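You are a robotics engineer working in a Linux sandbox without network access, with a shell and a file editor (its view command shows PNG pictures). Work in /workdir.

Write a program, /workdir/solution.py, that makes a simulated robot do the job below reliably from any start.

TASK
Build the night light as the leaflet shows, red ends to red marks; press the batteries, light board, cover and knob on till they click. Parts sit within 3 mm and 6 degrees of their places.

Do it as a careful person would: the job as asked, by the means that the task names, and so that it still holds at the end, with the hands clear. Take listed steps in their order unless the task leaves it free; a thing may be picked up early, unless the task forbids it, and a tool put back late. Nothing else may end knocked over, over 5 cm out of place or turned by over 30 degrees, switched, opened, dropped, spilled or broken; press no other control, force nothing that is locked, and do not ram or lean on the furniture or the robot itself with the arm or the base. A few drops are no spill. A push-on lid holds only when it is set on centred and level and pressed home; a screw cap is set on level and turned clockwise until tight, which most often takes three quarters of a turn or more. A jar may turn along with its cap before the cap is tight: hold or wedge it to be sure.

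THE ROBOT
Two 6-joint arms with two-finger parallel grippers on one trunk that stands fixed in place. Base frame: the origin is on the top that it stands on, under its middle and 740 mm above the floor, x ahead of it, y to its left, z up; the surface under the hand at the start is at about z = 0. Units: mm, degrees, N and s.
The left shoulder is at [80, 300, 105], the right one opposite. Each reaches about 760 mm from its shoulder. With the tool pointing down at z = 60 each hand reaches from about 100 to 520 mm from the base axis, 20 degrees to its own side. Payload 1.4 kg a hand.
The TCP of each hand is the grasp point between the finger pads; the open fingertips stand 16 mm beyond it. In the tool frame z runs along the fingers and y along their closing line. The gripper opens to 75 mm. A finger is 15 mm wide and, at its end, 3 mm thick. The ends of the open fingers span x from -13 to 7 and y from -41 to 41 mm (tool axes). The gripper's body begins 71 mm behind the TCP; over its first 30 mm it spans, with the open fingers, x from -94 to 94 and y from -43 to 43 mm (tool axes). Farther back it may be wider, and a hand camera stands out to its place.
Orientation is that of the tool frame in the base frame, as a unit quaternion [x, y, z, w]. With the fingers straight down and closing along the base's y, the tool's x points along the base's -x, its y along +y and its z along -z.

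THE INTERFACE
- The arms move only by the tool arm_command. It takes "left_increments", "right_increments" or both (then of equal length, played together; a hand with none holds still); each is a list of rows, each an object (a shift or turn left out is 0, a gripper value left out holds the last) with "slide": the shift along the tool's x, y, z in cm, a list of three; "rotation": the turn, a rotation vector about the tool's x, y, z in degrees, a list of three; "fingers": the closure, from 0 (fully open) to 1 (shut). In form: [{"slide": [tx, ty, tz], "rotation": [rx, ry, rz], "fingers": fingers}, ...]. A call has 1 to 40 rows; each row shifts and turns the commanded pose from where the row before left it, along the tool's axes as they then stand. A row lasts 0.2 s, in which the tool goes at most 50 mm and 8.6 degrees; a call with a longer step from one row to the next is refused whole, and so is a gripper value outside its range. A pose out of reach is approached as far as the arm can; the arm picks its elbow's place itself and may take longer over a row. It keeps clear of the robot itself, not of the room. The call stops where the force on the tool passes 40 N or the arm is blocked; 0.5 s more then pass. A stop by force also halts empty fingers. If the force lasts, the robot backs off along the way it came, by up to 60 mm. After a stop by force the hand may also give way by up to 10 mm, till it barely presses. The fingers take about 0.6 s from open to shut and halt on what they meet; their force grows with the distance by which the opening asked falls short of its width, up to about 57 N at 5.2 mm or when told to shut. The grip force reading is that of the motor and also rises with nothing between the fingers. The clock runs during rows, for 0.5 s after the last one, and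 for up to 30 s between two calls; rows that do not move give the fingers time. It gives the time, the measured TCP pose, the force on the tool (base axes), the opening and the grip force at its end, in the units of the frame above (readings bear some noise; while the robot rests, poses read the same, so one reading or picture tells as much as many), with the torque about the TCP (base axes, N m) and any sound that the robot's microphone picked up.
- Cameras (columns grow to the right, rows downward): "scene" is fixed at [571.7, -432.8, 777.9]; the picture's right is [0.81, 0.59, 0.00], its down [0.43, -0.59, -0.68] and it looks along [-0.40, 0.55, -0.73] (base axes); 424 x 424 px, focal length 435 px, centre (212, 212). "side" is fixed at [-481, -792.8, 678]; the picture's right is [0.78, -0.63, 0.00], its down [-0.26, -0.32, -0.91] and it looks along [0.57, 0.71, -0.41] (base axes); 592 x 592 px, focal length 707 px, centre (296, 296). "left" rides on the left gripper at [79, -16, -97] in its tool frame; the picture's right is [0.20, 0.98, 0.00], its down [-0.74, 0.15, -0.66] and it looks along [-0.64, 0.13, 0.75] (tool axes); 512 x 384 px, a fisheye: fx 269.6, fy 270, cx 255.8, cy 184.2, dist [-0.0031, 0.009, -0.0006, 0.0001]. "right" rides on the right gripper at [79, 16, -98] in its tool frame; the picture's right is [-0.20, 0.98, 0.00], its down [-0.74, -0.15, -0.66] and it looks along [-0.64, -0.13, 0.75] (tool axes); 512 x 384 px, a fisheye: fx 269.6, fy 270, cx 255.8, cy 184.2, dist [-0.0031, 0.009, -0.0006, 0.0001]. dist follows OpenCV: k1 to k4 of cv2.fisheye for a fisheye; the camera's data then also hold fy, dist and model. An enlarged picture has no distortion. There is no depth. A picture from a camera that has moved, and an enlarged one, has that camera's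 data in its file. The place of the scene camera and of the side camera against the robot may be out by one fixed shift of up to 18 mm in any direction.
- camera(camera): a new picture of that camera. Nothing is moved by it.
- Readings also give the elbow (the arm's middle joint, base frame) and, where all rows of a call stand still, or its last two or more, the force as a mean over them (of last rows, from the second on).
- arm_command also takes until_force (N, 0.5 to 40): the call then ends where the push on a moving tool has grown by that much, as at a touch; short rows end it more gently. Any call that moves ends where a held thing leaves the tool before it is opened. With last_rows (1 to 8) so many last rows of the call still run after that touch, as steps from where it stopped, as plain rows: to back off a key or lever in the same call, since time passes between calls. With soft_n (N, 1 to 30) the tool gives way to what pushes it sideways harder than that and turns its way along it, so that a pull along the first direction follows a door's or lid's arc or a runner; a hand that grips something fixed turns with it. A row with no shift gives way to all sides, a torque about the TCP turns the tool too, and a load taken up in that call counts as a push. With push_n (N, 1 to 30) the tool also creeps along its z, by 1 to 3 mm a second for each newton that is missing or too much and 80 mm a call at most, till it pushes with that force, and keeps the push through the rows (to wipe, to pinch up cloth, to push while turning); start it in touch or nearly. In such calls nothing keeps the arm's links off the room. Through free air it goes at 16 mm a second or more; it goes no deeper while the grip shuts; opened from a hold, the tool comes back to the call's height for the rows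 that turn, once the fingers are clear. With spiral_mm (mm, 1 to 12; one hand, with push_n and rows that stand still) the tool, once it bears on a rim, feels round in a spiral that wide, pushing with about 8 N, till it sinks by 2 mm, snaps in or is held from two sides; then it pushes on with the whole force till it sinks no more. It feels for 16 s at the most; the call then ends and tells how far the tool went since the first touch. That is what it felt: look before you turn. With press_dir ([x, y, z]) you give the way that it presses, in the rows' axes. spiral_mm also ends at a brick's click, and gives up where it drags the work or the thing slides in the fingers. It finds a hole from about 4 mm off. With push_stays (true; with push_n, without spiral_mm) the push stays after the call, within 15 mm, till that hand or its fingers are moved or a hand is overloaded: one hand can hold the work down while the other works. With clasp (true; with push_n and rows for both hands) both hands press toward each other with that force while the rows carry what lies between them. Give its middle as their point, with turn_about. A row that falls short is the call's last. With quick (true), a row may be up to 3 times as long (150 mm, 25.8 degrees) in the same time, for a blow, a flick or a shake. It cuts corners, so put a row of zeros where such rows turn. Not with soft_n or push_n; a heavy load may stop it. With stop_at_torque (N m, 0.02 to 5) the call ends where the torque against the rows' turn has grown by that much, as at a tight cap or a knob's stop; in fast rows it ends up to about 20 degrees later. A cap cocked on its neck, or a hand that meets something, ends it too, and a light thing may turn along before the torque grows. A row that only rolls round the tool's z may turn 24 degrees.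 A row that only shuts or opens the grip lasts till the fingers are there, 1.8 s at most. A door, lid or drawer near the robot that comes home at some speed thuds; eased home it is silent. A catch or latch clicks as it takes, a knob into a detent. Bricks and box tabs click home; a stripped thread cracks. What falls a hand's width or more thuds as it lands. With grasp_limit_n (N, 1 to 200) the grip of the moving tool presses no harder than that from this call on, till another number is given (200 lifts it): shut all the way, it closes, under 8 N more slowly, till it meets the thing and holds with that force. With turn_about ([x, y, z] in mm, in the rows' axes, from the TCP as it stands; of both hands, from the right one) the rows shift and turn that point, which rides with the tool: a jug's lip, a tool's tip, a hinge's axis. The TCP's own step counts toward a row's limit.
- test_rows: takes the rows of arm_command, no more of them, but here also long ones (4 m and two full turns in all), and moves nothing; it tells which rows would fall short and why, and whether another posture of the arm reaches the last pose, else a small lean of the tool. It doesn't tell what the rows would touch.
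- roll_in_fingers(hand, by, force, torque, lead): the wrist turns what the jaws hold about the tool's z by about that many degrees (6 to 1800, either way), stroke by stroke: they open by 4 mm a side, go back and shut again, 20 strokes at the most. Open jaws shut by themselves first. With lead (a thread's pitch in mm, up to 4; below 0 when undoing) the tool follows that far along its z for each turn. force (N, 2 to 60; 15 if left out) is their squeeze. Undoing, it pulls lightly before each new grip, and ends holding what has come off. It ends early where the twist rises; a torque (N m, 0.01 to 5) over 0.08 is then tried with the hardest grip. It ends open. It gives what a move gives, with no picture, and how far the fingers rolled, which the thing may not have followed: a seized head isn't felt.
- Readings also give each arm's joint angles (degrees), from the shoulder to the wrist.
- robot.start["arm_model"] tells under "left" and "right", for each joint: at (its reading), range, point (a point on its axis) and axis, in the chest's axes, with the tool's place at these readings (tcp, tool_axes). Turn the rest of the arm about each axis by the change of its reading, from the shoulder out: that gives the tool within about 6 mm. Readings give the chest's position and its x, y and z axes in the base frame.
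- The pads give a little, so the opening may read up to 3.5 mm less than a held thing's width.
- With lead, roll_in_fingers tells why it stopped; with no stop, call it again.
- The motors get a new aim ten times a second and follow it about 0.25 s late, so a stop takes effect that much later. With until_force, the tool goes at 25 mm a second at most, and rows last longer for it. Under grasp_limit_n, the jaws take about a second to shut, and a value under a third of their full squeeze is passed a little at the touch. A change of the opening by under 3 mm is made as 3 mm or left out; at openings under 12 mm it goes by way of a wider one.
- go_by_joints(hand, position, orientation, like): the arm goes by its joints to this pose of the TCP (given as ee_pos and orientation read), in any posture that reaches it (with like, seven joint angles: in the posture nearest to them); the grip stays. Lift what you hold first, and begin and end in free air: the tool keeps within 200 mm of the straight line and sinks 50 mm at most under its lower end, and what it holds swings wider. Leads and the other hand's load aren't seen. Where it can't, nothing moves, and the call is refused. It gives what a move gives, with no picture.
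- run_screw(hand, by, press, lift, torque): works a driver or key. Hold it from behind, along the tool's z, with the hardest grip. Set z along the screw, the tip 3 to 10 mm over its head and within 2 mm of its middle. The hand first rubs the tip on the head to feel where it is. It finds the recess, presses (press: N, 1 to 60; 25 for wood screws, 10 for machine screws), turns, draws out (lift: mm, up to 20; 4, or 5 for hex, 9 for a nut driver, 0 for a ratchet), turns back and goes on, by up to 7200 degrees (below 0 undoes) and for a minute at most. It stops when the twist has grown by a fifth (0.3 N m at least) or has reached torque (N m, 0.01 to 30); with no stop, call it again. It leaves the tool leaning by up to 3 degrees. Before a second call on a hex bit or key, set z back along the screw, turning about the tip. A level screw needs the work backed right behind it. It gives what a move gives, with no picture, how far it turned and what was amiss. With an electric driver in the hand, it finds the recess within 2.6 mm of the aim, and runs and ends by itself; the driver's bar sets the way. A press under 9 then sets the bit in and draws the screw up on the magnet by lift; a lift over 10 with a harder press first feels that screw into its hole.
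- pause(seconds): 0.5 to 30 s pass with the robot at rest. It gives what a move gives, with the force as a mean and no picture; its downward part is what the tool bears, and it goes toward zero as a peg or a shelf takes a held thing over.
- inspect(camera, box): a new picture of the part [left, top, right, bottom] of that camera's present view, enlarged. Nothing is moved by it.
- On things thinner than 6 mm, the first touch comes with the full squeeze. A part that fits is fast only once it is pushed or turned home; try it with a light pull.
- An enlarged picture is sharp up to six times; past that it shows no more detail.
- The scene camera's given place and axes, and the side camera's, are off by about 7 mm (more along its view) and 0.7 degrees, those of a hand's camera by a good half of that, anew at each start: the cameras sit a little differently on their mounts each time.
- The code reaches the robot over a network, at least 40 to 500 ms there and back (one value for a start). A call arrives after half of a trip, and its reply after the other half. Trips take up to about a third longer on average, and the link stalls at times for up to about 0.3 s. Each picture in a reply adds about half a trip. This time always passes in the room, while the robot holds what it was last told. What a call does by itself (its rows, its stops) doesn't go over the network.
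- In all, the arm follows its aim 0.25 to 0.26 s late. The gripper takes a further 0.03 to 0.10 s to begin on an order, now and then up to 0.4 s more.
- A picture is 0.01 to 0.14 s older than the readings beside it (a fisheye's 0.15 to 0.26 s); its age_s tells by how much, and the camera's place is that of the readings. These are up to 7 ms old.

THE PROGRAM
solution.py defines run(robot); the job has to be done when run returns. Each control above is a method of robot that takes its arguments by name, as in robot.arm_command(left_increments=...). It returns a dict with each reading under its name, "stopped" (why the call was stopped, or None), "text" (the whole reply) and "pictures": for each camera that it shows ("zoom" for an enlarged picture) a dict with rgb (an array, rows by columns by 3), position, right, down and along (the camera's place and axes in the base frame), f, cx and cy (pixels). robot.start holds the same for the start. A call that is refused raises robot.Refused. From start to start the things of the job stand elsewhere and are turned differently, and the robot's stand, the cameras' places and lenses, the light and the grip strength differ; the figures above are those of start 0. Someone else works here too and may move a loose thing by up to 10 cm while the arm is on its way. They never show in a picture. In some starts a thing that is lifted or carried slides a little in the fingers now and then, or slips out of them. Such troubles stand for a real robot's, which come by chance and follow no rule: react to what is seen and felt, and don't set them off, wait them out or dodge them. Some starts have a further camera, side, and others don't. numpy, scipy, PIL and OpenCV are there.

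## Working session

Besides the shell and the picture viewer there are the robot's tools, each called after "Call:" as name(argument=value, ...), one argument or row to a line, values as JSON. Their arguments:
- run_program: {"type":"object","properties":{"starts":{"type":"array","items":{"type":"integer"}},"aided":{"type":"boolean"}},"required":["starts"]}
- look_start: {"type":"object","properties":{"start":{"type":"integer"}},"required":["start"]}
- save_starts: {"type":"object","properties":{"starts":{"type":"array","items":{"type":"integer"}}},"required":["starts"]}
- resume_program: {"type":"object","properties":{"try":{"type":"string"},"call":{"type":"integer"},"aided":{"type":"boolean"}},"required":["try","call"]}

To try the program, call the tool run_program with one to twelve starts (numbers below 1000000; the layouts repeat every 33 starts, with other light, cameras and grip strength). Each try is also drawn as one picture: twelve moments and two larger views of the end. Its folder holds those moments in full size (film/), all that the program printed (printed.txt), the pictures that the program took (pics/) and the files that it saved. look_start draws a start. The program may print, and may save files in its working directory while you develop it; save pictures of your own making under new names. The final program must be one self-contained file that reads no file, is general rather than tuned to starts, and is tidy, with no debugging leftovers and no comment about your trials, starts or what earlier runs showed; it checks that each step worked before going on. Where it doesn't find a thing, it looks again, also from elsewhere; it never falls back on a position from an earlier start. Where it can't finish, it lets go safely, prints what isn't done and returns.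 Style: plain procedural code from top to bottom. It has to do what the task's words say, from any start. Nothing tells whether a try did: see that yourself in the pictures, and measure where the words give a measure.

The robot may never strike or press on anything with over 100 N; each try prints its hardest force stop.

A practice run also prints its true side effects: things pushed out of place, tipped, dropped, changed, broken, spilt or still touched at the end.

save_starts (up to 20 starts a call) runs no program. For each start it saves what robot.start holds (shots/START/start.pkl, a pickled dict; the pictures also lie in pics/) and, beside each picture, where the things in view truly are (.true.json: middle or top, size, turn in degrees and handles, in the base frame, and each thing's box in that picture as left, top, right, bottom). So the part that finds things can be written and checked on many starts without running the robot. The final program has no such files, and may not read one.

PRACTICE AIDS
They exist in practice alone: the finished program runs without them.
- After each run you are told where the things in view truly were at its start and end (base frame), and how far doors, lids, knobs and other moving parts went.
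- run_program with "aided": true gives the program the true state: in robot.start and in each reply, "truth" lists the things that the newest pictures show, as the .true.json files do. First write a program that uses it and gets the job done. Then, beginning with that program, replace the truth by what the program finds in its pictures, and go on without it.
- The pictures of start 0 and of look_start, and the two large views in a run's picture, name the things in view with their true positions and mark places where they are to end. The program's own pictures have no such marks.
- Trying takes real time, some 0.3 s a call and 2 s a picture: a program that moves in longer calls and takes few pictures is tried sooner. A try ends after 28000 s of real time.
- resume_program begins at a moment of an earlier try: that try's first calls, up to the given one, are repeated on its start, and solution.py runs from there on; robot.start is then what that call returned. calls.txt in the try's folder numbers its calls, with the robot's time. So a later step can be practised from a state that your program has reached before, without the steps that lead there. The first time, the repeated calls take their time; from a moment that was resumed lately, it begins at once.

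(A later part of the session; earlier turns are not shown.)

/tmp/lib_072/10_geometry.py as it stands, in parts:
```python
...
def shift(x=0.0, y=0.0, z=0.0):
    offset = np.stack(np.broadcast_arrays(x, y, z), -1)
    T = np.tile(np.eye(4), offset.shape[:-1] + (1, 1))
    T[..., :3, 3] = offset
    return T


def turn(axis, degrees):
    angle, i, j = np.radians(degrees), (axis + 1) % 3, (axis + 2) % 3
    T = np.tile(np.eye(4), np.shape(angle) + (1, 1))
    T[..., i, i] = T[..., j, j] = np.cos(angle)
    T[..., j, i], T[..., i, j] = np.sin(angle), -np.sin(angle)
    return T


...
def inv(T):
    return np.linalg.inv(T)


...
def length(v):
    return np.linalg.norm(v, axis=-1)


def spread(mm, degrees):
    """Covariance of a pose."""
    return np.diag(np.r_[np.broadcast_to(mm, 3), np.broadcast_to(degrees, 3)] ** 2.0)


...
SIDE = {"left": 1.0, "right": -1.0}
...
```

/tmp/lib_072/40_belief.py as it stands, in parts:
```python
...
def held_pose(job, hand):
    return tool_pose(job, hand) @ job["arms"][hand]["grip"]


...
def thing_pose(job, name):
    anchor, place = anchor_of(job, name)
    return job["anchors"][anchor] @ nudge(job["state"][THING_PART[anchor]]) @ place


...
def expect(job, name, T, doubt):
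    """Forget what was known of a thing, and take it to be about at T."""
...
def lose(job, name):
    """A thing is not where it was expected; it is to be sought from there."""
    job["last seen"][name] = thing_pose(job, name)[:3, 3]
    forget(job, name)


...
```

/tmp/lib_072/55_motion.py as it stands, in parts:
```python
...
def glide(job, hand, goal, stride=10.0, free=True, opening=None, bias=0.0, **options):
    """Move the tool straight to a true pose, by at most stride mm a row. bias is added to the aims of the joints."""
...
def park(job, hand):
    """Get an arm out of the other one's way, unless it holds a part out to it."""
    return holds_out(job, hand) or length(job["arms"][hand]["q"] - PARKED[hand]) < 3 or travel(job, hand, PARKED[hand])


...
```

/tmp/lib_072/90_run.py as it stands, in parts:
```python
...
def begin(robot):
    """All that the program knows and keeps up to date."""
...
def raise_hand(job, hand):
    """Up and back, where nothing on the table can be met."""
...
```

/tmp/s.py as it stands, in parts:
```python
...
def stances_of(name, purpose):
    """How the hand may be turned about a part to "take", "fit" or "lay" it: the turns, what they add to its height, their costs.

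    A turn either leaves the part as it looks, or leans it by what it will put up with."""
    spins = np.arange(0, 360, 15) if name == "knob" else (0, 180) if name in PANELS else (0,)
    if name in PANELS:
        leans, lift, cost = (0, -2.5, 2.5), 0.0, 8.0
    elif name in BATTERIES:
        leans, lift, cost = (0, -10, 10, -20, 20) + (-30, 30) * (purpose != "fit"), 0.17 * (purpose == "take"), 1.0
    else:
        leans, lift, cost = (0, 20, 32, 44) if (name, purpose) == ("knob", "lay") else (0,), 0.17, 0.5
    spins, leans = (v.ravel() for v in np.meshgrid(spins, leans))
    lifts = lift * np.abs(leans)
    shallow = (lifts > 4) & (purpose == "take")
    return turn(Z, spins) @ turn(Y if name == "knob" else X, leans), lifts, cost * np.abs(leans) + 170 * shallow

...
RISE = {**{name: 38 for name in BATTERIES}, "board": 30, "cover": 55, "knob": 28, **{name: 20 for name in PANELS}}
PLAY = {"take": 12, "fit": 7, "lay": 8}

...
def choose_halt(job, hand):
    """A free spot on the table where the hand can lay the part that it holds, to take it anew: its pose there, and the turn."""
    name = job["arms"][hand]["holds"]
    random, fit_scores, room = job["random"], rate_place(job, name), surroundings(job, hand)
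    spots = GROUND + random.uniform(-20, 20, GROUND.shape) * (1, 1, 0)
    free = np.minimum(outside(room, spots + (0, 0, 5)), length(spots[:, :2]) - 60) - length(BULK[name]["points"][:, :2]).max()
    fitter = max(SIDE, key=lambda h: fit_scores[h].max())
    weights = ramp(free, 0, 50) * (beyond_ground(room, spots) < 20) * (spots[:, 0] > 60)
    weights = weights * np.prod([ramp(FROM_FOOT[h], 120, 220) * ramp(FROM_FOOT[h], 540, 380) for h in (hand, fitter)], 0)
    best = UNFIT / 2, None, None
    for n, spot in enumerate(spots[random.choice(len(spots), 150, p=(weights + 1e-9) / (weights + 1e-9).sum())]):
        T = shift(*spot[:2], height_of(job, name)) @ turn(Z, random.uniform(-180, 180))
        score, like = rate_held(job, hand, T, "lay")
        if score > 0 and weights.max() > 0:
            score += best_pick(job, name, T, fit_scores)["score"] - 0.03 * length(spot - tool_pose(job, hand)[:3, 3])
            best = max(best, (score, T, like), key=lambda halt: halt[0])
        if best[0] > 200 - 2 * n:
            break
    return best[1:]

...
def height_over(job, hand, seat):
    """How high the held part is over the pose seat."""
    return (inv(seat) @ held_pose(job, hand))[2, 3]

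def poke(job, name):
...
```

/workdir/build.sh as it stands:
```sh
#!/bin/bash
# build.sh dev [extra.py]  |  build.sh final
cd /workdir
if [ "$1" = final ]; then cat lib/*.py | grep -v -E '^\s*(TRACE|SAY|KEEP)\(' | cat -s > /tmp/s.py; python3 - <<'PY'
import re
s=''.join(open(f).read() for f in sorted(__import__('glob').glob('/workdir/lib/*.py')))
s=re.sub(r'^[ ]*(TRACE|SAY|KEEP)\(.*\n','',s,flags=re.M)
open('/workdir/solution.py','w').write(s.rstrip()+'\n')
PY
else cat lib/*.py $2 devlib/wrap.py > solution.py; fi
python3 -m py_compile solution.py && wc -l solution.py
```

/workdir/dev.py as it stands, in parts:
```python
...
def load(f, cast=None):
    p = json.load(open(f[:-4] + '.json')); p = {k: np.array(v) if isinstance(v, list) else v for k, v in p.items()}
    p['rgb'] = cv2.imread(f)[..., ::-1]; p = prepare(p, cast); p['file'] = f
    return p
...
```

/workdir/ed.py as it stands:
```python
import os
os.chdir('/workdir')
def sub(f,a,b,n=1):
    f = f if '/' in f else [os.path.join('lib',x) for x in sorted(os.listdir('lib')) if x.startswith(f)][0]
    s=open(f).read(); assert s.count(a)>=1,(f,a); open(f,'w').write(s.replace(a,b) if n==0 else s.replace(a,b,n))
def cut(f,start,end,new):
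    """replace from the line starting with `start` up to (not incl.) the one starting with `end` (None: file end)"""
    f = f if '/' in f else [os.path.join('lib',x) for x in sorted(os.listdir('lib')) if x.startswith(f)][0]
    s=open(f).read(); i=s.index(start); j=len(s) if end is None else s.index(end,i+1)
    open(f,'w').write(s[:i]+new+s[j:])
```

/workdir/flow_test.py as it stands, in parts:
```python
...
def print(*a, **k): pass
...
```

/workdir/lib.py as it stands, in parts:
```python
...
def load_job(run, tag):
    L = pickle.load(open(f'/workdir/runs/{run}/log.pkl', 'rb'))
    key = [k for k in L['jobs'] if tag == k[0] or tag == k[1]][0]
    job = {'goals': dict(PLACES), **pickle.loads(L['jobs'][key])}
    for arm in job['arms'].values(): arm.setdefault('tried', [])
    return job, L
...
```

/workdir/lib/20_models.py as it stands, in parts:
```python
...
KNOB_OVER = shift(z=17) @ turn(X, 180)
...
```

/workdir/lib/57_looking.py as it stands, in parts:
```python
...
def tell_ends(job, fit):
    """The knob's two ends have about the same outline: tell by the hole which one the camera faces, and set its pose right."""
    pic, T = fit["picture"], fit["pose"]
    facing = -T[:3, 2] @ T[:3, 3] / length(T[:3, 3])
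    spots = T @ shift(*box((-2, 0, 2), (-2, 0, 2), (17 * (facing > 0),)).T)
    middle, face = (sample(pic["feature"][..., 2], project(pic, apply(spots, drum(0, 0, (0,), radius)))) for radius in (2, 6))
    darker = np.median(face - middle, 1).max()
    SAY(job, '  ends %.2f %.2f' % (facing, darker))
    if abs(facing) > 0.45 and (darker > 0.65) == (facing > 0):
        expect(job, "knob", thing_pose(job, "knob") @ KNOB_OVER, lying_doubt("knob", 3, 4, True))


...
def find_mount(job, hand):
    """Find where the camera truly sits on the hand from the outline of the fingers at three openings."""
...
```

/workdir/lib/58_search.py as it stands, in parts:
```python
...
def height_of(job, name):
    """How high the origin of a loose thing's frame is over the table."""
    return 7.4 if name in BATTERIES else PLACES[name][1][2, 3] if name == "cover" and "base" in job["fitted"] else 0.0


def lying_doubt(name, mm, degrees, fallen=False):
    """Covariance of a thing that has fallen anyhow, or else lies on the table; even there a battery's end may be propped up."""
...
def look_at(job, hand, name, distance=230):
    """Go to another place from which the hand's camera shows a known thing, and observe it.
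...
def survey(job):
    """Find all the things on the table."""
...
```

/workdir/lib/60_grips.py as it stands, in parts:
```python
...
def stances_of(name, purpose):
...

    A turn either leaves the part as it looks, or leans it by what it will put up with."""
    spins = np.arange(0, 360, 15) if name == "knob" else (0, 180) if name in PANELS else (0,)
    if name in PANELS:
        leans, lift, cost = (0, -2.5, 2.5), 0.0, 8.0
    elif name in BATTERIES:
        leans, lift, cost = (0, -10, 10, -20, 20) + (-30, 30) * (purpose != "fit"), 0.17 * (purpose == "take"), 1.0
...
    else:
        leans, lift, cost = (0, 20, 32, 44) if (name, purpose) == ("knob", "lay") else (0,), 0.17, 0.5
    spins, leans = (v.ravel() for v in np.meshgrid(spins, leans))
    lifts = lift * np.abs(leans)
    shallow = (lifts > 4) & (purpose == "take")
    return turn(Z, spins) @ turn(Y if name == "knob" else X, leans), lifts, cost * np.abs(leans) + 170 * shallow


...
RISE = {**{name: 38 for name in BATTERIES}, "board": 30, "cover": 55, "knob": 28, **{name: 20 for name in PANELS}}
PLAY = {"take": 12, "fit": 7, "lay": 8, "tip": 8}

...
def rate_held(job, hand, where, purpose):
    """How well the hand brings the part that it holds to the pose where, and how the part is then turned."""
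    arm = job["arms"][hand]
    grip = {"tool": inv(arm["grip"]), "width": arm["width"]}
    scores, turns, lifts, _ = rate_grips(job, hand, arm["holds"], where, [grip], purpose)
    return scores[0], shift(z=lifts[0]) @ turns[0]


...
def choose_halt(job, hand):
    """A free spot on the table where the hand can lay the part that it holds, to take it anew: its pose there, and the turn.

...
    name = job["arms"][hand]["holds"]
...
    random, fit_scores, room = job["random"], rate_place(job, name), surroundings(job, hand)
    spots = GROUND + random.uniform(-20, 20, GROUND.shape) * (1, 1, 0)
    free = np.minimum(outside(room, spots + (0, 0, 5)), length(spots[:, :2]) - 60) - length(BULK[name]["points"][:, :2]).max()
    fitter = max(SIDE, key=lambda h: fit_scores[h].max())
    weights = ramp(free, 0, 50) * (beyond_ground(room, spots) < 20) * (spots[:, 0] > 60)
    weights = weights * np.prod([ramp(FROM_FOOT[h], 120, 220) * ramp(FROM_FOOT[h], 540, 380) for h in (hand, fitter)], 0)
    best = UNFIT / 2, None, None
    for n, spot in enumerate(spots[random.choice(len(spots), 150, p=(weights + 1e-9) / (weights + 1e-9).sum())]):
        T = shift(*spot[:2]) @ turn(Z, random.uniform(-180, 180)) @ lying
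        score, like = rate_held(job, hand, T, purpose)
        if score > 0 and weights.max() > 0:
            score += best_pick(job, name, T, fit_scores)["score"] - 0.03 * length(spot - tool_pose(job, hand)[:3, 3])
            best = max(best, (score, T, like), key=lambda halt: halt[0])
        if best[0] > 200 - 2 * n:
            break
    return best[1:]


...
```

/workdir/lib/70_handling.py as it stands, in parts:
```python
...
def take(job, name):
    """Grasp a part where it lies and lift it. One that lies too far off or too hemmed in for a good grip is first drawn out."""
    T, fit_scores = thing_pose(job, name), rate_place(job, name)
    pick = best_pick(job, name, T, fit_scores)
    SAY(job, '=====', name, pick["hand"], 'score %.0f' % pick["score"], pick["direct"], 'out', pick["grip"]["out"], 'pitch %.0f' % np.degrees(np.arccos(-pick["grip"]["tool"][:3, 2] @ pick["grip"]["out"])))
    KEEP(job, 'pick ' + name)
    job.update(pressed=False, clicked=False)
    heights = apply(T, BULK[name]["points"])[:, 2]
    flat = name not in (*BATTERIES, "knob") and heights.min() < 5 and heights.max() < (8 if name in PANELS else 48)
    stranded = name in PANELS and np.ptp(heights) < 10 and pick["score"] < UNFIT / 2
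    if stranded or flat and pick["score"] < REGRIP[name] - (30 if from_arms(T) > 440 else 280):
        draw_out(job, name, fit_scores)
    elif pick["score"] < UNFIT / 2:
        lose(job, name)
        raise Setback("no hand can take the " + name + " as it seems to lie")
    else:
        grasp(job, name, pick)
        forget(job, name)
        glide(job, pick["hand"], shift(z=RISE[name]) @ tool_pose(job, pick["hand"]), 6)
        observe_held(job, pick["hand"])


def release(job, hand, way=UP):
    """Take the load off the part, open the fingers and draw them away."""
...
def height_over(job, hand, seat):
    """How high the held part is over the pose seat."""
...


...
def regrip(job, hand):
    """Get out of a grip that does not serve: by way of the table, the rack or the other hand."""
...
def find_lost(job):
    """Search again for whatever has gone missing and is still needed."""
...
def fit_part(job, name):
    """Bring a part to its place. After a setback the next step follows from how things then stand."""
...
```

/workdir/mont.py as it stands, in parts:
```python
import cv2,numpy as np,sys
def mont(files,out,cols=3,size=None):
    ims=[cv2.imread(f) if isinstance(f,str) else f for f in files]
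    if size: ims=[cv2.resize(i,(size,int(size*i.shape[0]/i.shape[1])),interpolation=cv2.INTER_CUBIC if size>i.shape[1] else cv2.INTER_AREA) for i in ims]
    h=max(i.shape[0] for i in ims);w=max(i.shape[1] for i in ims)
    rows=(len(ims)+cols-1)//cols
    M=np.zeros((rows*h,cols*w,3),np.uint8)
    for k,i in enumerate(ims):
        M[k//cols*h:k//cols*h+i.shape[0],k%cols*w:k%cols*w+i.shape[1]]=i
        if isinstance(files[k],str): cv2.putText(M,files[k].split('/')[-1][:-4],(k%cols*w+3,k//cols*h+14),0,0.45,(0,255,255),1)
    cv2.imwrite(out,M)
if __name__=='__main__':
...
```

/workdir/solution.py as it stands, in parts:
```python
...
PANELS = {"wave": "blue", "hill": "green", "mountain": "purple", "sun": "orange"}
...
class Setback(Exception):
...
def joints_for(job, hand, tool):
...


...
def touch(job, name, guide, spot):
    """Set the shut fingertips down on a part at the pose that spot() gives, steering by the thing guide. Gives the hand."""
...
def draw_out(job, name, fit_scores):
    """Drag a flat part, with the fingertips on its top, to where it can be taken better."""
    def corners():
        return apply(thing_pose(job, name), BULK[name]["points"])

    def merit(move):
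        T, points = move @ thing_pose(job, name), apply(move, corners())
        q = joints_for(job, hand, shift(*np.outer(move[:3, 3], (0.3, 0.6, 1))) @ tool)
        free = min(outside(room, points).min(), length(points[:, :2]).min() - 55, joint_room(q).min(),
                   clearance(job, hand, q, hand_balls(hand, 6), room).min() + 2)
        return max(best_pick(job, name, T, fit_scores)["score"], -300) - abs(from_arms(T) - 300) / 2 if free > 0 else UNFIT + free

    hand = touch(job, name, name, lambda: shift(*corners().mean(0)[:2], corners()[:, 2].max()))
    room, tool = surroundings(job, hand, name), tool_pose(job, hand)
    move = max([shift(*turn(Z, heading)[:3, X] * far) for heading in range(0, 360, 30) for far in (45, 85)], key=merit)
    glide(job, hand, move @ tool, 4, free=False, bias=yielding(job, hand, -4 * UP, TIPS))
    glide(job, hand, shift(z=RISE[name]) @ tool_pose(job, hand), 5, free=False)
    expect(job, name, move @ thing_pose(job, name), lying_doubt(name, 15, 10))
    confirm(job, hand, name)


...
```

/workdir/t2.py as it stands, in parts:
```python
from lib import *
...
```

```bash
cd /workdir && cat > t3.py <<'E'
from ed import *
sub('57','darker > 0.42','darker > 0.65')
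sub('60','''    """How the hand may be turned about a part to "take", "fit" or "lay" it: the turns, what they add to its height, their costs.
''','''    """How the hand may be turned about a part to "take", "fit", "lay" or "tip" it: turns, what they add to its height, costs.
''')
sub('60','''    else:
        leans, lift, cost = (0, 20, 32, 44)''','''    elif purpose == "tip":
        leans, lift, cost = (0, 10, 20), 0.0, 0.5
    else:
        leans, lift, cost = (0, 20, 32, 44)''')
sub('60','''"lay": 8}''','''"lay": 8, "tip": 8}''')
sub('60','''    A knob that was taken upside down is laid on its side."""
    name, grip = job["arms"][hand]["holds"], job["arms"][hand]["grip"]
    lying = shift(z=10.9) @ turn(Y, 90) if name == "knob" and grip[Z, Z] > 0.5 else shift(z=height_of(job, name))
''','''    A knob that was taken upside down is tipped onto its side."""
    name = job["arms"][hand]["holds"]
    over = name == "knob" and job["arms"][hand]["grip"][Z, Z] > 0.6
    purpose, lying = ("tip", shift(z=15) @ turn(Y, 90)) if over else ("lay", shift(z=height_of(job, name)))
''')
sub('60','''rate_held(job, hand, T, "lay")''','''rate_held(job, hand, T, purpose)''')
sub('70','''    return (inv(seat) @ held_pose(job, hand))[2, 3]
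''','''    return held_pose(job, hand)[2, 3] - seat[2, 3]
''')
E
python3 t3.py; timeout 100 python3 t2.py; cat > devlib/exp18.py <<'E'


def run(robot):
    """aided practice only: turn the knob over and back, or lay the hill flat on the rack and fetch it again"""
    job = begin(robot)
    for hand in SIDE:
        raise_hand(job, hand)
        if not find_mount(job, hand) and park(job, hand):
            find_mount(job, hand)
    survey(job)
    def holding():
        return next((hand for hand, arm in job["arms"].items() if arm["holds"]), None)
    if length(thing_pose(job, 'rack')[:2, 3] - (245, -412)) < 25 and thing_pose(job, 'rack')[0, 0] < -0.2:
        fit_part(job, 'wave')
        take(job, 'hill')
        hand = holding(); arm = job['arms'][hand]
        rack = thing_pose(job, 'rack')
        flip = turn(Z, 180 * (held_pose(job, hand)[:3, 0] @ rack[:3, 0] < 0))
        for z in (30, 19.3):
            tool = rack @ shift(0, -62, z) @ turn(X, -10) @ flip @ inv(arm['grip'])
            glide(job, hand, tool, 4, free=False)
        release(job, hand)
        expect(job, 'hill', rack @ shift(0, -62, 19), spread(5, 5)); lose(job, 'hill')
        print('hill let fall at call', robot.calls)
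        fit_part(job, 'hill')
        print('hill fitted')
    else:
        T = thing_pose(job, 'knob'); job['last seen']['knob'] = T[:3, 3]
        expect(job, 'knob', T @ KNOB_OVER, lying_doubt('knob', 3, 4, True))
        for n in range(16):
            try:
                find_lost(job)
                if holding():
                    regrip(job, holding())
                    truth = [t for e in robot.log[-3:] for t in e[2].get('truth', {}).get('things', []) if 'knob' in t['name']] if isinstance(robot.last.get('truth'), dict) else []
                    print(' laid; believed zz %.2f' % thing_pose(job, 'knob')[2, 2], 'call', robot.calls)
                elif thing_pose(job, 'knob')[2, 2] > 0.9:
                    print('knob believed upright, call', robot.calls)
                    look_at(job, 'left', 'knob')
                    break
                else:
                    take(job, 'knob')
            except Setback as s:
                print('setback', s)
    for hand in SIDE:
        park(job, hand)
    raise SystemExit('practice build: must not count as a finished program')
E
./build.sh dev devlib/exp18.py
```

```text
071_start181 0 zz -1.00 left score -23 False tool down 35 grip zz 0.82
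  halt [ 95.81 -90.95  15.  ] released zz -0.34 lowest -0.4 6 s
071_start181 1 zz 0.00 right score -57 False tool down 30 grip zz -0.50
  halt [ 71.64 -86.92   0.  ] released zz 0.94 lowest -0.3 2 s
071_start181 2 zz 1.00 left score 146 True tool down 0 grip zz -1.00
071_start203 0 zz -1.00 left score -23 False tool down 35 grip zz 0.82
  halt [261.92 246.25  15.  ] released zz -0.34 lowest -0.4 6 s
071_start203 1 zz 0.00 left score -57 False tool down 30 grip zz -0.50
  halt [213.98 507.75   0.  ] released zz 0.94 lowest -0.3 1 s
071_start203 2 zz 1.00 left score 146 True tool down 0 grip zz -1.00
071_start186 0 zz -1.00 left score -23 False tool down 35 grip zz 0.82
  halt [238.36  51.22  15.  ] released zz -0.34 lowest -0.4 6 s
071_start186 1 zz 0.00 left score -57 False tool down 30 grip zz -0.50
  halt [213.28 155.78   0.  ] released zz 0.94 lowest -0.3 1 s
071_start186 2 zz 1.00 left score 146 True tool down 0 grip zz -1.00
071_start200 0 zz -1.00 left score -23 False tool down 35 grip zz 0.82
  halt [354.51 297.58  15.  ] released zz -0.34 lowest -0.4 5 s
071_start200 1 zz 0.00 left score -57 False tool down 30 grip zz -0.50
  halt [ 134.56 -104.02    0.  ] released zz 0.94 lowest -0.3 2 s
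071_start200 2 zz 1.00 left score 146 True tool down 0 grip zz -1.00
2491 solution.py
```

Call:
run_program(
  starts=[45,78,181,203,186],
  aided=true,
)

```text
start 45: the program crashed; ended at 373 s after 168 calls; force stops 0; side effects: none; picture: runs/073_start45/film.png
truly, at the start (base frame, mm): lamp base middle [230.0, -228.0, 27.0], turned -89.0 degrees; wave panel middle [180.0, -385.0, 31.0], turned -111.0 degrees; hill panel middle [223.0, -401.0, 43.0], turned -111.0 degrees; mountain panel middle [266.0, -418.0, 56.0], turned -111.0 degrees; sun panel middle [308.0, -434.0, 70.0], turned -111.0 degrees; battery middle [436.0, 64.0, 7.0], turned 3.0 degrees; battery middle [67.0, 82.0, 7.0], turned 39.0 degrees; light board middle [346.0, -260.0, 8.0], turned 55.0 degrees; slotted cover middle [182.0, -45.0, 22.0], turned -114.0 degrees; dimmer knob middle [301.0, -63.0, 9.0], turned -13.0 degrees; battery rest middle [260.0, 130.0, 7.0], turned 0.0 degrees; panel rack middle [245.0, -410.0, 10.0], turned -111.0 degrees
truly, at the end (base frame, mm): lamp base middle [230.0, -228.0, 27.0], turned -89.0 degrees; wave panel middle [184.0, -47.0, 55.0], turned -114.0 degrees; hill panel middle [194.0, -52.0, 67.0], turned -114.0 degrees; mountain panel middle [268.0, -419.0, 56.0], turned -111.0 degrees; sun panel middle [308.0, -434.0, 70.0], turned -111.0 degrees; battery middle [436.0, 64.0, 7.0], turned 3.0 degrees; battery middle [67.0, 82.0, 7.0], turned 39.0 degrees; light board middle [346.0, -260.0, 8.0], turned 55.0 degrees; slotted cover middle [181.0, -47.0, 22.0], turned -114.0 degrees; dimmer knob middle [301.0, -63.0, 9.0], turned -13.0 degrees; panel rack middle [245.0, -410.0, 10.0], turned -111.0 degrees; battery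 rest middle [260.0, 130.0, 7.0], turned 0.0 degrees; leaflet middle [573.0, -257.0, 133.0], turned -77.0 degrees
hill let fall at call 99
hill fitted
calls 168 cpu 46
practice build: must not count as a finished program

start 78: the program ran to its end; ended at 419 s after 243 calls; force stops 0; side effects: none; picture: runs/073_start78/film.png
truly, at the start (base frame, mm): lamp base middle [230.0, -228.0, 27.0], turned -89.0 degrees; wave panel middle [180.0, -385.0, 31.0], turned -111.0 degrees; hill panel middle [223.0, -401.0, 43.0], turned -111.0 degrees; mountain panel middle [266.0, -418.0, 56.0], turned -111.0 degrees; sun panel middle [308.0, -434.0, 70.0], turned -111.0 degrees; battery middle [436.0, 64.0, 7.0], turned 3.0 degrees; battery middle [67.0, 82.0, 7.0], turned 39.0 degrees; light board middle [346.0, -260.0, 8.0], turned 55.0 degrees; slotted cover middle [182.0, -45.0, 22.0], turned -114.0 degrees; dimmer knob middle [301.0, -63.0, 9.0], turned -13.0 degrees; battery rest middle [260.0, 130.0, 7.0], turned 0.0 degrees; panel rack middle [245.0, -410.0, 10.0], turned -111.0 degrees
truly, at the end (base frame, mm): lamp base middle [230.0, -228.0, 27.0], turned -89.0 degrees; wave panel middle [184.0, -48.0, 55.0], turned -114.0 degrees; hill panel middle [228.0, -400.0, 23.0], turned -111.0 degrees; mountain panel middle [266.0, -418.0, 56.0], turned -111.0 degrees; sun panel middle [308.0, -434.0, 70.0], turned -111.0 degrees; battery middle [436.0, 64.0, 7.0], turned 3.0 degrees; battery middle [67.0, 82.0, 7.0], turned 39.0 degrees; light board middle [346.0, -260.0, 8.0], turned 55.0 degrees; slotted cover middle [181.0, -48.0, 22.0], turned -114.0 degrees; dimmer knob middle [301.0, -63.0, 9.0], turned -13.0 degrees;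 panel rack middle [245.0, -410.0, 10.0], turned -111.0 degrees; battery rest middle [260.0, 130.0, 7.0], turned 0.0 degrees; leaflet middle [573.0, -257.0, 133.0], turned -77.0 degrees
hill let fall at call 99
Trying again: no hand can take the hill as it seems to lie
Trying again: no hand can take the hill as it seems to lie
Trying again: no hand can take the hill as it seems to lie
Trying again: no hand can take the hill as it seems to lie
Trying again: no hand can take the hill as it seems to lie
Trying again: no hand can take the hill as it seems to lie
Trying again: no hand can take the hill as it seems to lie
Trying again: no hand can take the hill as it seems to lie
Trying again: no hand can take the hill as it seems to lie
Trying again: no hand can take the hill as it seems to lie
Trying again: no hand can take the hill as it seems to lie
Trying again: no hand can take the hill as it seems to lie
Trying again: no hand can take the hill as it seems to lie
Trying again: no hand can take the hill as it seems to lie
Trying again: no hand can take the hill as it seems to lie
Trying again: no hand can take the hill as it seems to lie
Trying again: no hand can take the hill as it seems to lie
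Trying again: no hand can take the hill as it seems to lie
Trying again: no hand can take the hill as it seems to lie
Trying again: no hand can take the hill as it seems to lie
Trying again: no hand can take the hill as it seems to lie
Trying again: no hand can take the hill as it seems to lie
Trying again: no hand can take the hill as it seems to lie
Trying again: no hand can take the hill as it seems to lie
Traceback (most recent call last):
  File "solution.py", line 2486, in run
    real_run(r)
    ~~~~~~~~^^^
  File "solution.py", line 2407, in run
    fit_part(job, 'hill')
    ~~~~~~~~^^^^^^^^^^^^^
  File "solution.py", line 2290, in fit_part
    raise Trouble("the " + name + " could not be fitted")
<run_path>.Trouble: the hill could not be fitted
calls 243 cpu 143

start 181: the program crashed; ended at 283 s after 154 calls; force stops 0; side effects: none; picture: runs/073_start181/film.png
truly, at the start (base frame, mm): lamp base middle [214.0, 67.0, 27.0], turned -15.0 degrees; wave panel middle [224.0, -181.0, 31.0], turned -106.0 degrees; hill panel middle [268.0, -194.0, 43.0], turned -106.0 degrees; mountain panel middle [313.0, -207.0, 56.0], turned -106.0 degrees; sun panel middle [355.0, -219.0, 70.0], turned -106.0 degrees; battery middle [352.0, 205.0, 7.0], turned -56.0 degrees; battery middle [259.0, 328.0, 7.0], turned -172.0 degrees; light board middle [380.0, 90.0, 8.0], turned 161.0 degrees; slotted cover middle [233.0, 239.0, 22.0], turned -9.0 degrees; dimmer knob middle [306.0, 509.0, 9.0], turned -142.0 degrees; panel rack middle [290.0, -200.0, 10.0], turned -106.0 degrees; battery rest middle [260.0, 430.0, 7.0], turned 0.0 degrees; leaflet middle [590.0, -26.0, 133.0], turned -95.0 degrees
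truly, at the end (base frame, mm): lamp base middle [214.0, 67.0, 27.0], turned -15.0 degrees; wave panel middle [224.0, -181.0, 31.0], turned -106.0 degrees; hill panel middle [268.0, -194.0, 43.0], turned -106.0 degrees; mountain panel middle [313.0, -207.0, 56.0], turned -106.0 degrees; sun panel middle [355.0, -219.0, 70.0], turned -106.0 degrees; battery middle [352.0, 205.0, 7.0], turned -56.0 degrees; battery middle [259.0, 328.0, 7.0], turned -172.0 degrees; light board middle [380.0, 90.0, 8.0], turned 161.0 degrees; slotted cover middle [233.0, 239.0, 22.0], turned -9.0 degrees; dimmer knob middle [238.0, 134.0, 9.0], turned -146.0 degrees; panel rack middle [290.0, -200.0, 10.0], turned -106.0 degrees; battery rest middle [260.0, 430.0, 7.0], turned 0.0 degrees
 laid; believed zz 0.00 call 80
 laid; believed zz -1.00 call 104
 laid; believed zz 0.03 call 130
 laid; believed zz 1.00 call 151
knob believed upright, call 151
calls 154 cpu 30
practice build: must not count as a finished program

start 203: the program crashed; ended at 274 s after 147 calls; force stops 0; side effects: none; picture: runs/073_start203/film.png
truly, at the start (base frame, mm): lamp base middle [420.0, 281.0, 27.0], turned -83.0 degrees; wave panel middle [137.0, -129.0, 31.0], turned -56.0 degrees; hill panel middle [175.0, -103.0, 43.0], turned -56.0 degrees; mountain panel middle [213.0, -77.0, 56.0], turned -56.0 degrees; sun panel middle [249.0, -51.0, 70.0], turned -56.0 degrees; battery middle [396.0, 571.0, 7.0], turned 98.0 degrees; battery middle [186.0, 410.0, 7.0], turned 145.0 degrees; light board middle [488.0, 462.0, 8.0], turned -107.0 degrees; slotted cover middle [277.0, 98.0, 22.0], turned 96.0 degrees; dimmer knob middle [412.0, 476.0, 9.0], turned 30.0 degrees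; battery rest middle [260.0, 530.0, 7.0], turned 0.0 degrees; panel rack middle [194.0, -90.0, 10.0], turned -56.0 degrees
truly, at the end (base frame, mm): lamp base middle [420.0, 281.0, 27.0], turned -83.0 degrees; wave panel middle [137.0, -129.0, 31.0], turned -56.0 degrees; hill panel middle [175.0, -103.0, 43.0], turned -56.0 degrees; mountain panel middle [213.0, -77.0, 56.0], turned -56.0 degrees; sun panel middle [249.0, -51.0, 70.0], turned -56.0 degrees; battery middle [396.0, 571.0, 7.0], turned 98.0 degrees; battery middle [186.0, 410.0, 7.0], turned 145.0 degrees; light board middle [488.0, 462.0, 8.0], turned -107.0 degrees; slotted cover middle [277.0, 98.0, 22.0], turned 96.0 degrees; dimmer knob middle [462.0, 163.0, 9.0], turned 92.0 degrees; battery rest middle [260.0, 530.0, 7.0], turned 0.0 degrees; panel rack middle [194.0, -90.0, 10.0], turned -56.0 degrees
 laid; believed zz 0.01 call 77
 laid; believed zz -1.00 call 99
 laid; believed zz 0.01 call 123
 laid; believed zz 1.00 call 144
knob believed upright, call 144
calls 147 cpu 32
practice build: must not count as a finished program

start 186: the program crashed; ended at 318 s after 141 calls; force stops 0; side effects: none; picture: runs/073_start186/film.png
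truly, at the start (base frame, mm): lamp base middle [135.0, -99.0, 27.0], turned -14.0 degrees; wave panel middle [283.0, -375.0, 31.0], turned -101.0 degrees; hill panel middle [328.0, -384.0, 43.0], turned -101.0 degrees; mountain panel middle [373.0, -393.0, 56.0], turned -101.0 degrees; sun panel middle [417.0, -401.0, 70.0], turned -101.0 degrees; battery middle [342.0, -128.0, 7.0], turned 149.0 degrees; battery middle [381.0, 297.0, 7.0], turned 68.0 degrees; light board middle [400.0, -37.0, 8.0], turned 90.0 degrees; slotted cover middle [227.0, 59.0, 22.0], turned -15.0 degrees; dimmer knob middle [409.0, 86.0, 9.0], turned -8.0 degrees; battery rest middle [260.0, 230.0, 7.0], turned 0.0 degrees; panel rack middle [351.0, -388.0, 10.0], turned -101.0 degrees; leaflet middle [615.0, -62.0, 133.0], turned -89.0 degrees
truly, at the end (base frame, mm): lamp base middle [135.0, -99.0, 27.0], turned -14.0 degrees; wave panel middle [283.0, -375.0, 31.0], turned -101.0 degrees; hill panel middle [328.0, -384.0, 43.0], turned -101.0 degrees; mountain panel middle [373.0, -393.0, 56.0], turned -101.0 degrees; sun panel middle [417.0, -401.0, 70.0], turned -101.0 degrees; battery middle [342.0, -128.0, 7.0], turned 149.0 degrees; battery middle [381.0, 297.0, 7.0], turned 68.0 degrees; light board middle [400.0, -37.0, 8.0], turned 90.0 degrees; slotted cover middle [227.0, 59.0, 22.0], turned -15.0 degrees; dimmer knob middle [297.0, -94.0, 9.0], turned -152.0 degrees; battery rest middle [260.0, 230.0, 7.0], turned 0.0 degrees; panel rack middle [351.0, -388.0, 10.0], turned -101.0 degrees
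 laid; believed zz 0.01 call 65
 laid; believed zz -1.00 call 90
 laid; believed zz 0.00 call 117
 laid; believed zz 1.00 call 137
knob believed upright, call 137
calls 141 cpu 26
practice build: must not count as a finished program
```

```bash
cd /workdir; ./build.sh final; for s in 181 203 186; do echo == $s; grep -E "ends|halt|=====|UNSEEN" runs/073_start$s/said.txt | cut -c1-130 | tail -24; done; for s in 45 78; do echo == $s; grep -E "=====|drag|SETBACK|found" runs/073_start$s/said.txt | cut -c1-130 | tail -12; done; rm -f v/*.png; python3 mont.py v/a.png 5 300 $(for s in 45 78 181 203 186; do ls runs/073_start$s/t*.jpg | tail -1; done)
```

```text
2356 solution.py
== 181
[56 92s] ===== knob left score -23 False out [ 0. -0. -1.] pitch 35
[67 112s] halt knob [424.8 361.5  15. ]
[80 139s]   ends 0.08 0.09
[80 139s] ===== knob left score -57 False out [0. 0. 1.] pitch 60
[91 160s] halt knob [429.  199.7   0. ]
[104 184s]   ends 0.55 1.09
[104 184s] ===== knob left score -23 False out [ 0. -0. -1.] pitch 35
[117 202s] halt knob [432.2 238.6  15. ]
[130 231s]   ends 0.11 0.09
[130 231s] ===== knob left score -57 False out [0. 0. 1.] pitch 60
[139 250s] halt knob [261.4 142.    0. ]
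[151 272s]   ends 0.54 0.01
== 203
[51 82s] ===== knob left score -23 False out [ 0. -0. -1.] pitch 35
[64 105s] halt knob [249.  441.1  15. ]
[77 132s]   ends 0.09 0.09
[77 132s] ===== knob left score -65 False out [0. 0. 1.] pitch 65
[86 151s] halt knob [309.7 598.    0. ]
[99 175s]   ends 0.61 1.48
[99 175s] ===== knob left score -23 False out [ 0. -0. -1.] pitch 35
[110 194s] halt knob [186.8 479.2  15. ]
[123 221s]   ends 0.12 0.12
[123 221s] ===== knob left score -57 False out [0. 0. 1.] pitch 60
[132 240s] halt knob [465.9 172.1   0. ]
[144 266s]   ends 0.55 0.03
== 186
[40 81s] ===== knob left score -23 False out [ 0. -0. -1.] pitch 35
[52 106s] halt knob [319.3 268.6  15. ]
[65 138s]   ends 0.15 0.28
[65 138s] ===== knob left score -57 False out [0. 0. 1.] pitch 60
[77 163s] halt knob [368.4 208.6   0. ]
[90 191s]   ends 0.54 0.75
[90 191s] ===== knob right score -23 False out [ 0. -0. -1.] pitch 35
[104 224s] halt knob [ 271.1 -132.9   15. ]
[117 254s]   ends 0.07 0.15
[117 254s] ===== knob right score -74 False out [0. 0. 1.] pitch 70
[125 273s] halt knob [287.3 -88.    0. ]
[137 298s]   ends 0.59 -0.00
== 45
[43 72s]   #13 found 0.77 True second battery share 1.00 n 73 odd 5 moved [  3.9   3.3  -2.4  -0.   -0.5 -20.6]
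[51 85s]   #14 found 0.10 False rest share 0.86 n 50 odd -1 moved [-1.9 -0.6  0.1 -0.1  0.1 -0.6]
[54 92s]   #15 found 0.90 True rest share 0.97 n 112 odd 1 moved [ 6.4  4.9  7.8 -1.2 -0.4 -0.9]
[56 100s] ===== wave right score 140 True out [0. 0. 1.] pitch 0
[87 168s] ===== hill right score 120 True out [0. 0. 1.] pitch 0
[102 200s]   #26 found 0.58 False hill share 0.46 n 42 odd -1 moved [ 11.2  -4.5 -45.3 -31.6 -12.3 -18.4]
[103 200s]   #27 found 0.90 True hill share 0.95 n 155 odd 0 moved [-3.  -0.4 -0.2 -0.3  1.8  2.1]
[105 212s] ===== hill right score -1938 True out [0. 0. 1.] pitch 0
[105 212s] ===== touch hill right score 58 [-13.1   3.5 149.5]
[111 229s] drag [ -0. -85.] -241.87072951142446
[114 241s] ===== hill right score -202 False out [ 0. -1.  0.] pitch 0
[126 280s] ===== handover hill left score 133 True out [0. 0. 1.]
== 78
[228 388s]   #94 found 0.17 False hill share 0.03 n 3 odd -1 moved [-2.1 -0.4 -0.2 -0.1 -0.2  2. ]
[229 388s]   #95 found 0.86 True hill share 1.00 n 136 odd 0 moved [ 1.9 11.1 -0.2 11.3 -2.   0.3]
[231 398s] ===== hill right score -1938 True out [0. 0. 1.] pitch 0
[231 398s] SETBACK no hand can take the hill as it seems to lie
[234 402s]   #97 found 0.55 False hill share 0.19 n 31 odd -1 moved [  0.1 -12.9   4.4   0.1  -1.1  -0.8]
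[235 402s]   #98 found 0.85 True hill share 0.99 n 133 odd 0 moved [10.4 11.3 14.3 -0.9  9.  -4.6]
[237 409s] ===== hill right score -1938 True out [0. 0. 1.] pitch 0
[237 409s] SETBACK no hand can take the hill as it seems to lie
[240 413s]   #100 found 0.72 False hill share 0.44 n 44 odd -1 moved [  2.7  -1.4 -17.1  -1.2 -13.4  -7.9]
[241 413s]   #101 found 0.85 True hill share 0.98 n 126 odd 0 moved [ 5.8 -5.6 -1.8 -5.9 -4.4  2.7]
[243 419s] ===== hill right score -1938 True out [0. 0. 1.] pitch 0
[243 419s] SETBACK no hand can take the hill as it seems to lie
```

View /workdir/v/a.png

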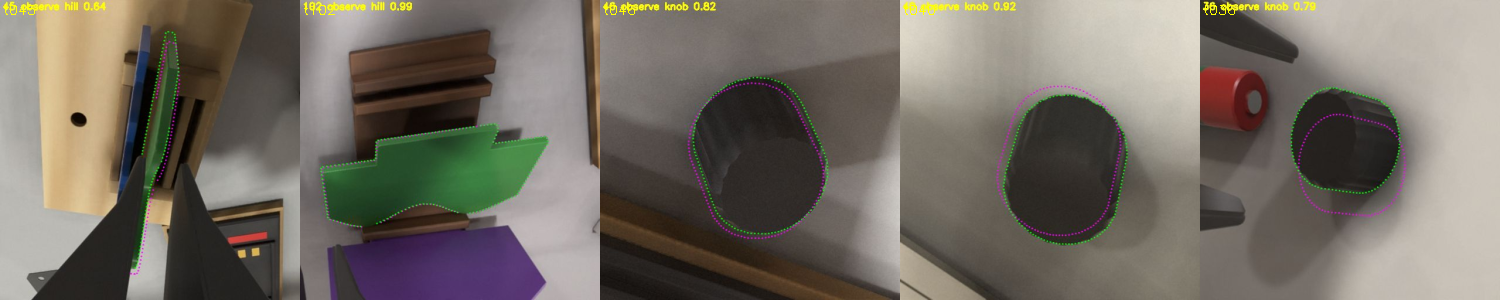

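```bash
cd /workdir && cat > t3.py <<'E'
from ed import *
sub('70','''np.ptp(heights) < 10 and''','''abs(T[Z, Y]) > 0.8 and''')
sub('70','''    hand = touch(job, name, name, lambda: shift(*corners().mean(0)[:2], corners()[:, 2].max()))
''','''    def middle():
        x, y, z = corners().mean(0)
        return shift(x, y, z + 2 if name in PANELS else corners()[:, 2].max())

    hand = touch(job, name, name, middle)
''')
E
python3 t3.py; cat > t2.py <<'E'
from lib import *
L=pickle.load(open('runs/073_start78/log.pkl','rb')); k=[k for k in L['jobs'] if k[1]=='pick hill'][1]
job,L=load_job('073_start78',k[0]); job['random']=np.random.default_rng(0)
print('tilt',thing_pose(job,'hill')[Z,Y])
class Done(Exception): pass
def make_sure(*a): pass
def approach(job,hand,name,hover,opening=None): job['arms'][hand]['q']=joints_for(job,hand,hover())
def glide(job,hand,goal,*a,**k): job['arms'][hand]['q']=joints_for(job,hand,goal); print(' glide',goal[:3,3])
def settle(*a,**k): pass
def observe(*a): return {'miss':np.zeros(6)}
take(job,'hill')
E
timeout 60 python3 t2.py; ./build.sh final && python3 lint.py | grep -E "unused|long|^\[" ; md5sum solution.py; cp solution.py /tmp/final_074.py; grep -c -E "SAY|TRACE|KEEP\(|truth|pickle" solution.py
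```

```text
tilt -0.9203905111751817
===== hill right score -1938 True out [0. 0. 1.] pitch 0
===== touch hill right score 56 [-13.08   3.5  149.5 ]
2360 solution.py
unused def run
long: []
once: ['table', 'down', 'along', 'position', 'map', 'edge', 't', 'w', 'b', 'g', 'p', 'o', 'oddness', 'heard', 'snap', 'click', 'pop', 'slide', 'rotation', 'fingers', 'text', 'zoom', 'scene', 'side', ' has moved', ' was to go', ' was not found', ' leans', ' arm is blocked']
[]
c27f856aa8d97653bae9e46dcb957f99  solution.py
0
Traceback (most recent call last):
  File "/workdir/t2.py", line 11, in <module>
    take(job,'hill')
    ~~~~^^^^^^^^^^^^
  File "/workdir/lib/70_handling.py", line 157, in take
    draw_out(job, name, fit_scores)
    ~~~~~~~~^^^^^^^^^^^^^^^^^^^^^^^
  File "/workdir/lib/70_handling.py", line 136, in draw_out
    hand = touch(job, name, name, middle)
  File "/workdir/lib/70_handling.py", line 112, in touch
    approach(job, hand, guide, lambda: tool_at(RISE[name]), 6)
    ~~~~~~~~^^^^^^^^^^^^^^^^^^^^^^^^^^^^^^^^^^^^^^^^^^^^^^^^^^
  File "/workdir/lib/70_handling.py", line 48, in approach
    go(job, hand, hover(), opening)
    ~~^^^^^^^^^^^^^^^^^^^^^^^^^^^^^
  File "/workdir/lib/70_handling.py", line 34, in go
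    if joint_room(q) < 0 or not (park(job, OTHER[hand]) and travel(job, hand, q, opening)):
                                                            ~~~~~~^^^^^^^^^^^^^^^^^^^^^^^
  File "/workdir/lib/55_motion.py", line 123, in travel
    if stops and swing(job, hand, stops, 25.0 if job["arms"][hand]["holds"] else 40.0, opening=opening):
                 ~~~~~^^^^^^^^^^^^^^^^^^^^^^^^^^^^^^^^^^^^^^^^^^^^^^^^^^^^^^^^^^^^^^^^^^^^^^^^^^^^^^^^^
  File "/workdir/lib/55_motion.py", line 107, in swing
    if send(job, hand, np.array(joints + joints[-1:]), **options):
       ~~~~^^^^^^^^^^^^^^^^^^^^^^^^^^^^^^^^^^^^^^^^^^^^^^^^^^^^^^
  File "/workdir/lib/55_motion.py", line 41, in send
    reply = job["robot"].arm_command(**{hand + "_increments": rows[k:k + 40]}, **options)
            ~~~^^^^^^^^^
KeyError: 'robot'
```

```bash
cd /workdir && sed -i "s/^take(job,'hill')/import lib\nfor f in (make_sure,approach,glide,settle,observe): setattr(lib,f.__name__,f)\ntake(job,'hill')/" t2.py && timeout 60 python3 t2.py; md5sum solution.py
```

```text
tilt -0.9203905111751817
===== hill right score -1938 True out [0. 0. 1.] pitch 0
===== touch hill right score 56 [-13.08   3.5  149.5 ]
 glide [ 223.72 -404.07   51.39]
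 glide [ 223.72 -404.07   40.39]
drag [ -0. -85.] -221.31789035858833
 glide [ 223.72 -489.07   40.39]
 glide [ 223.71 -489.06   60.39]
c27f856aa8d97653bae9e46dcb957f99  solution.py
```

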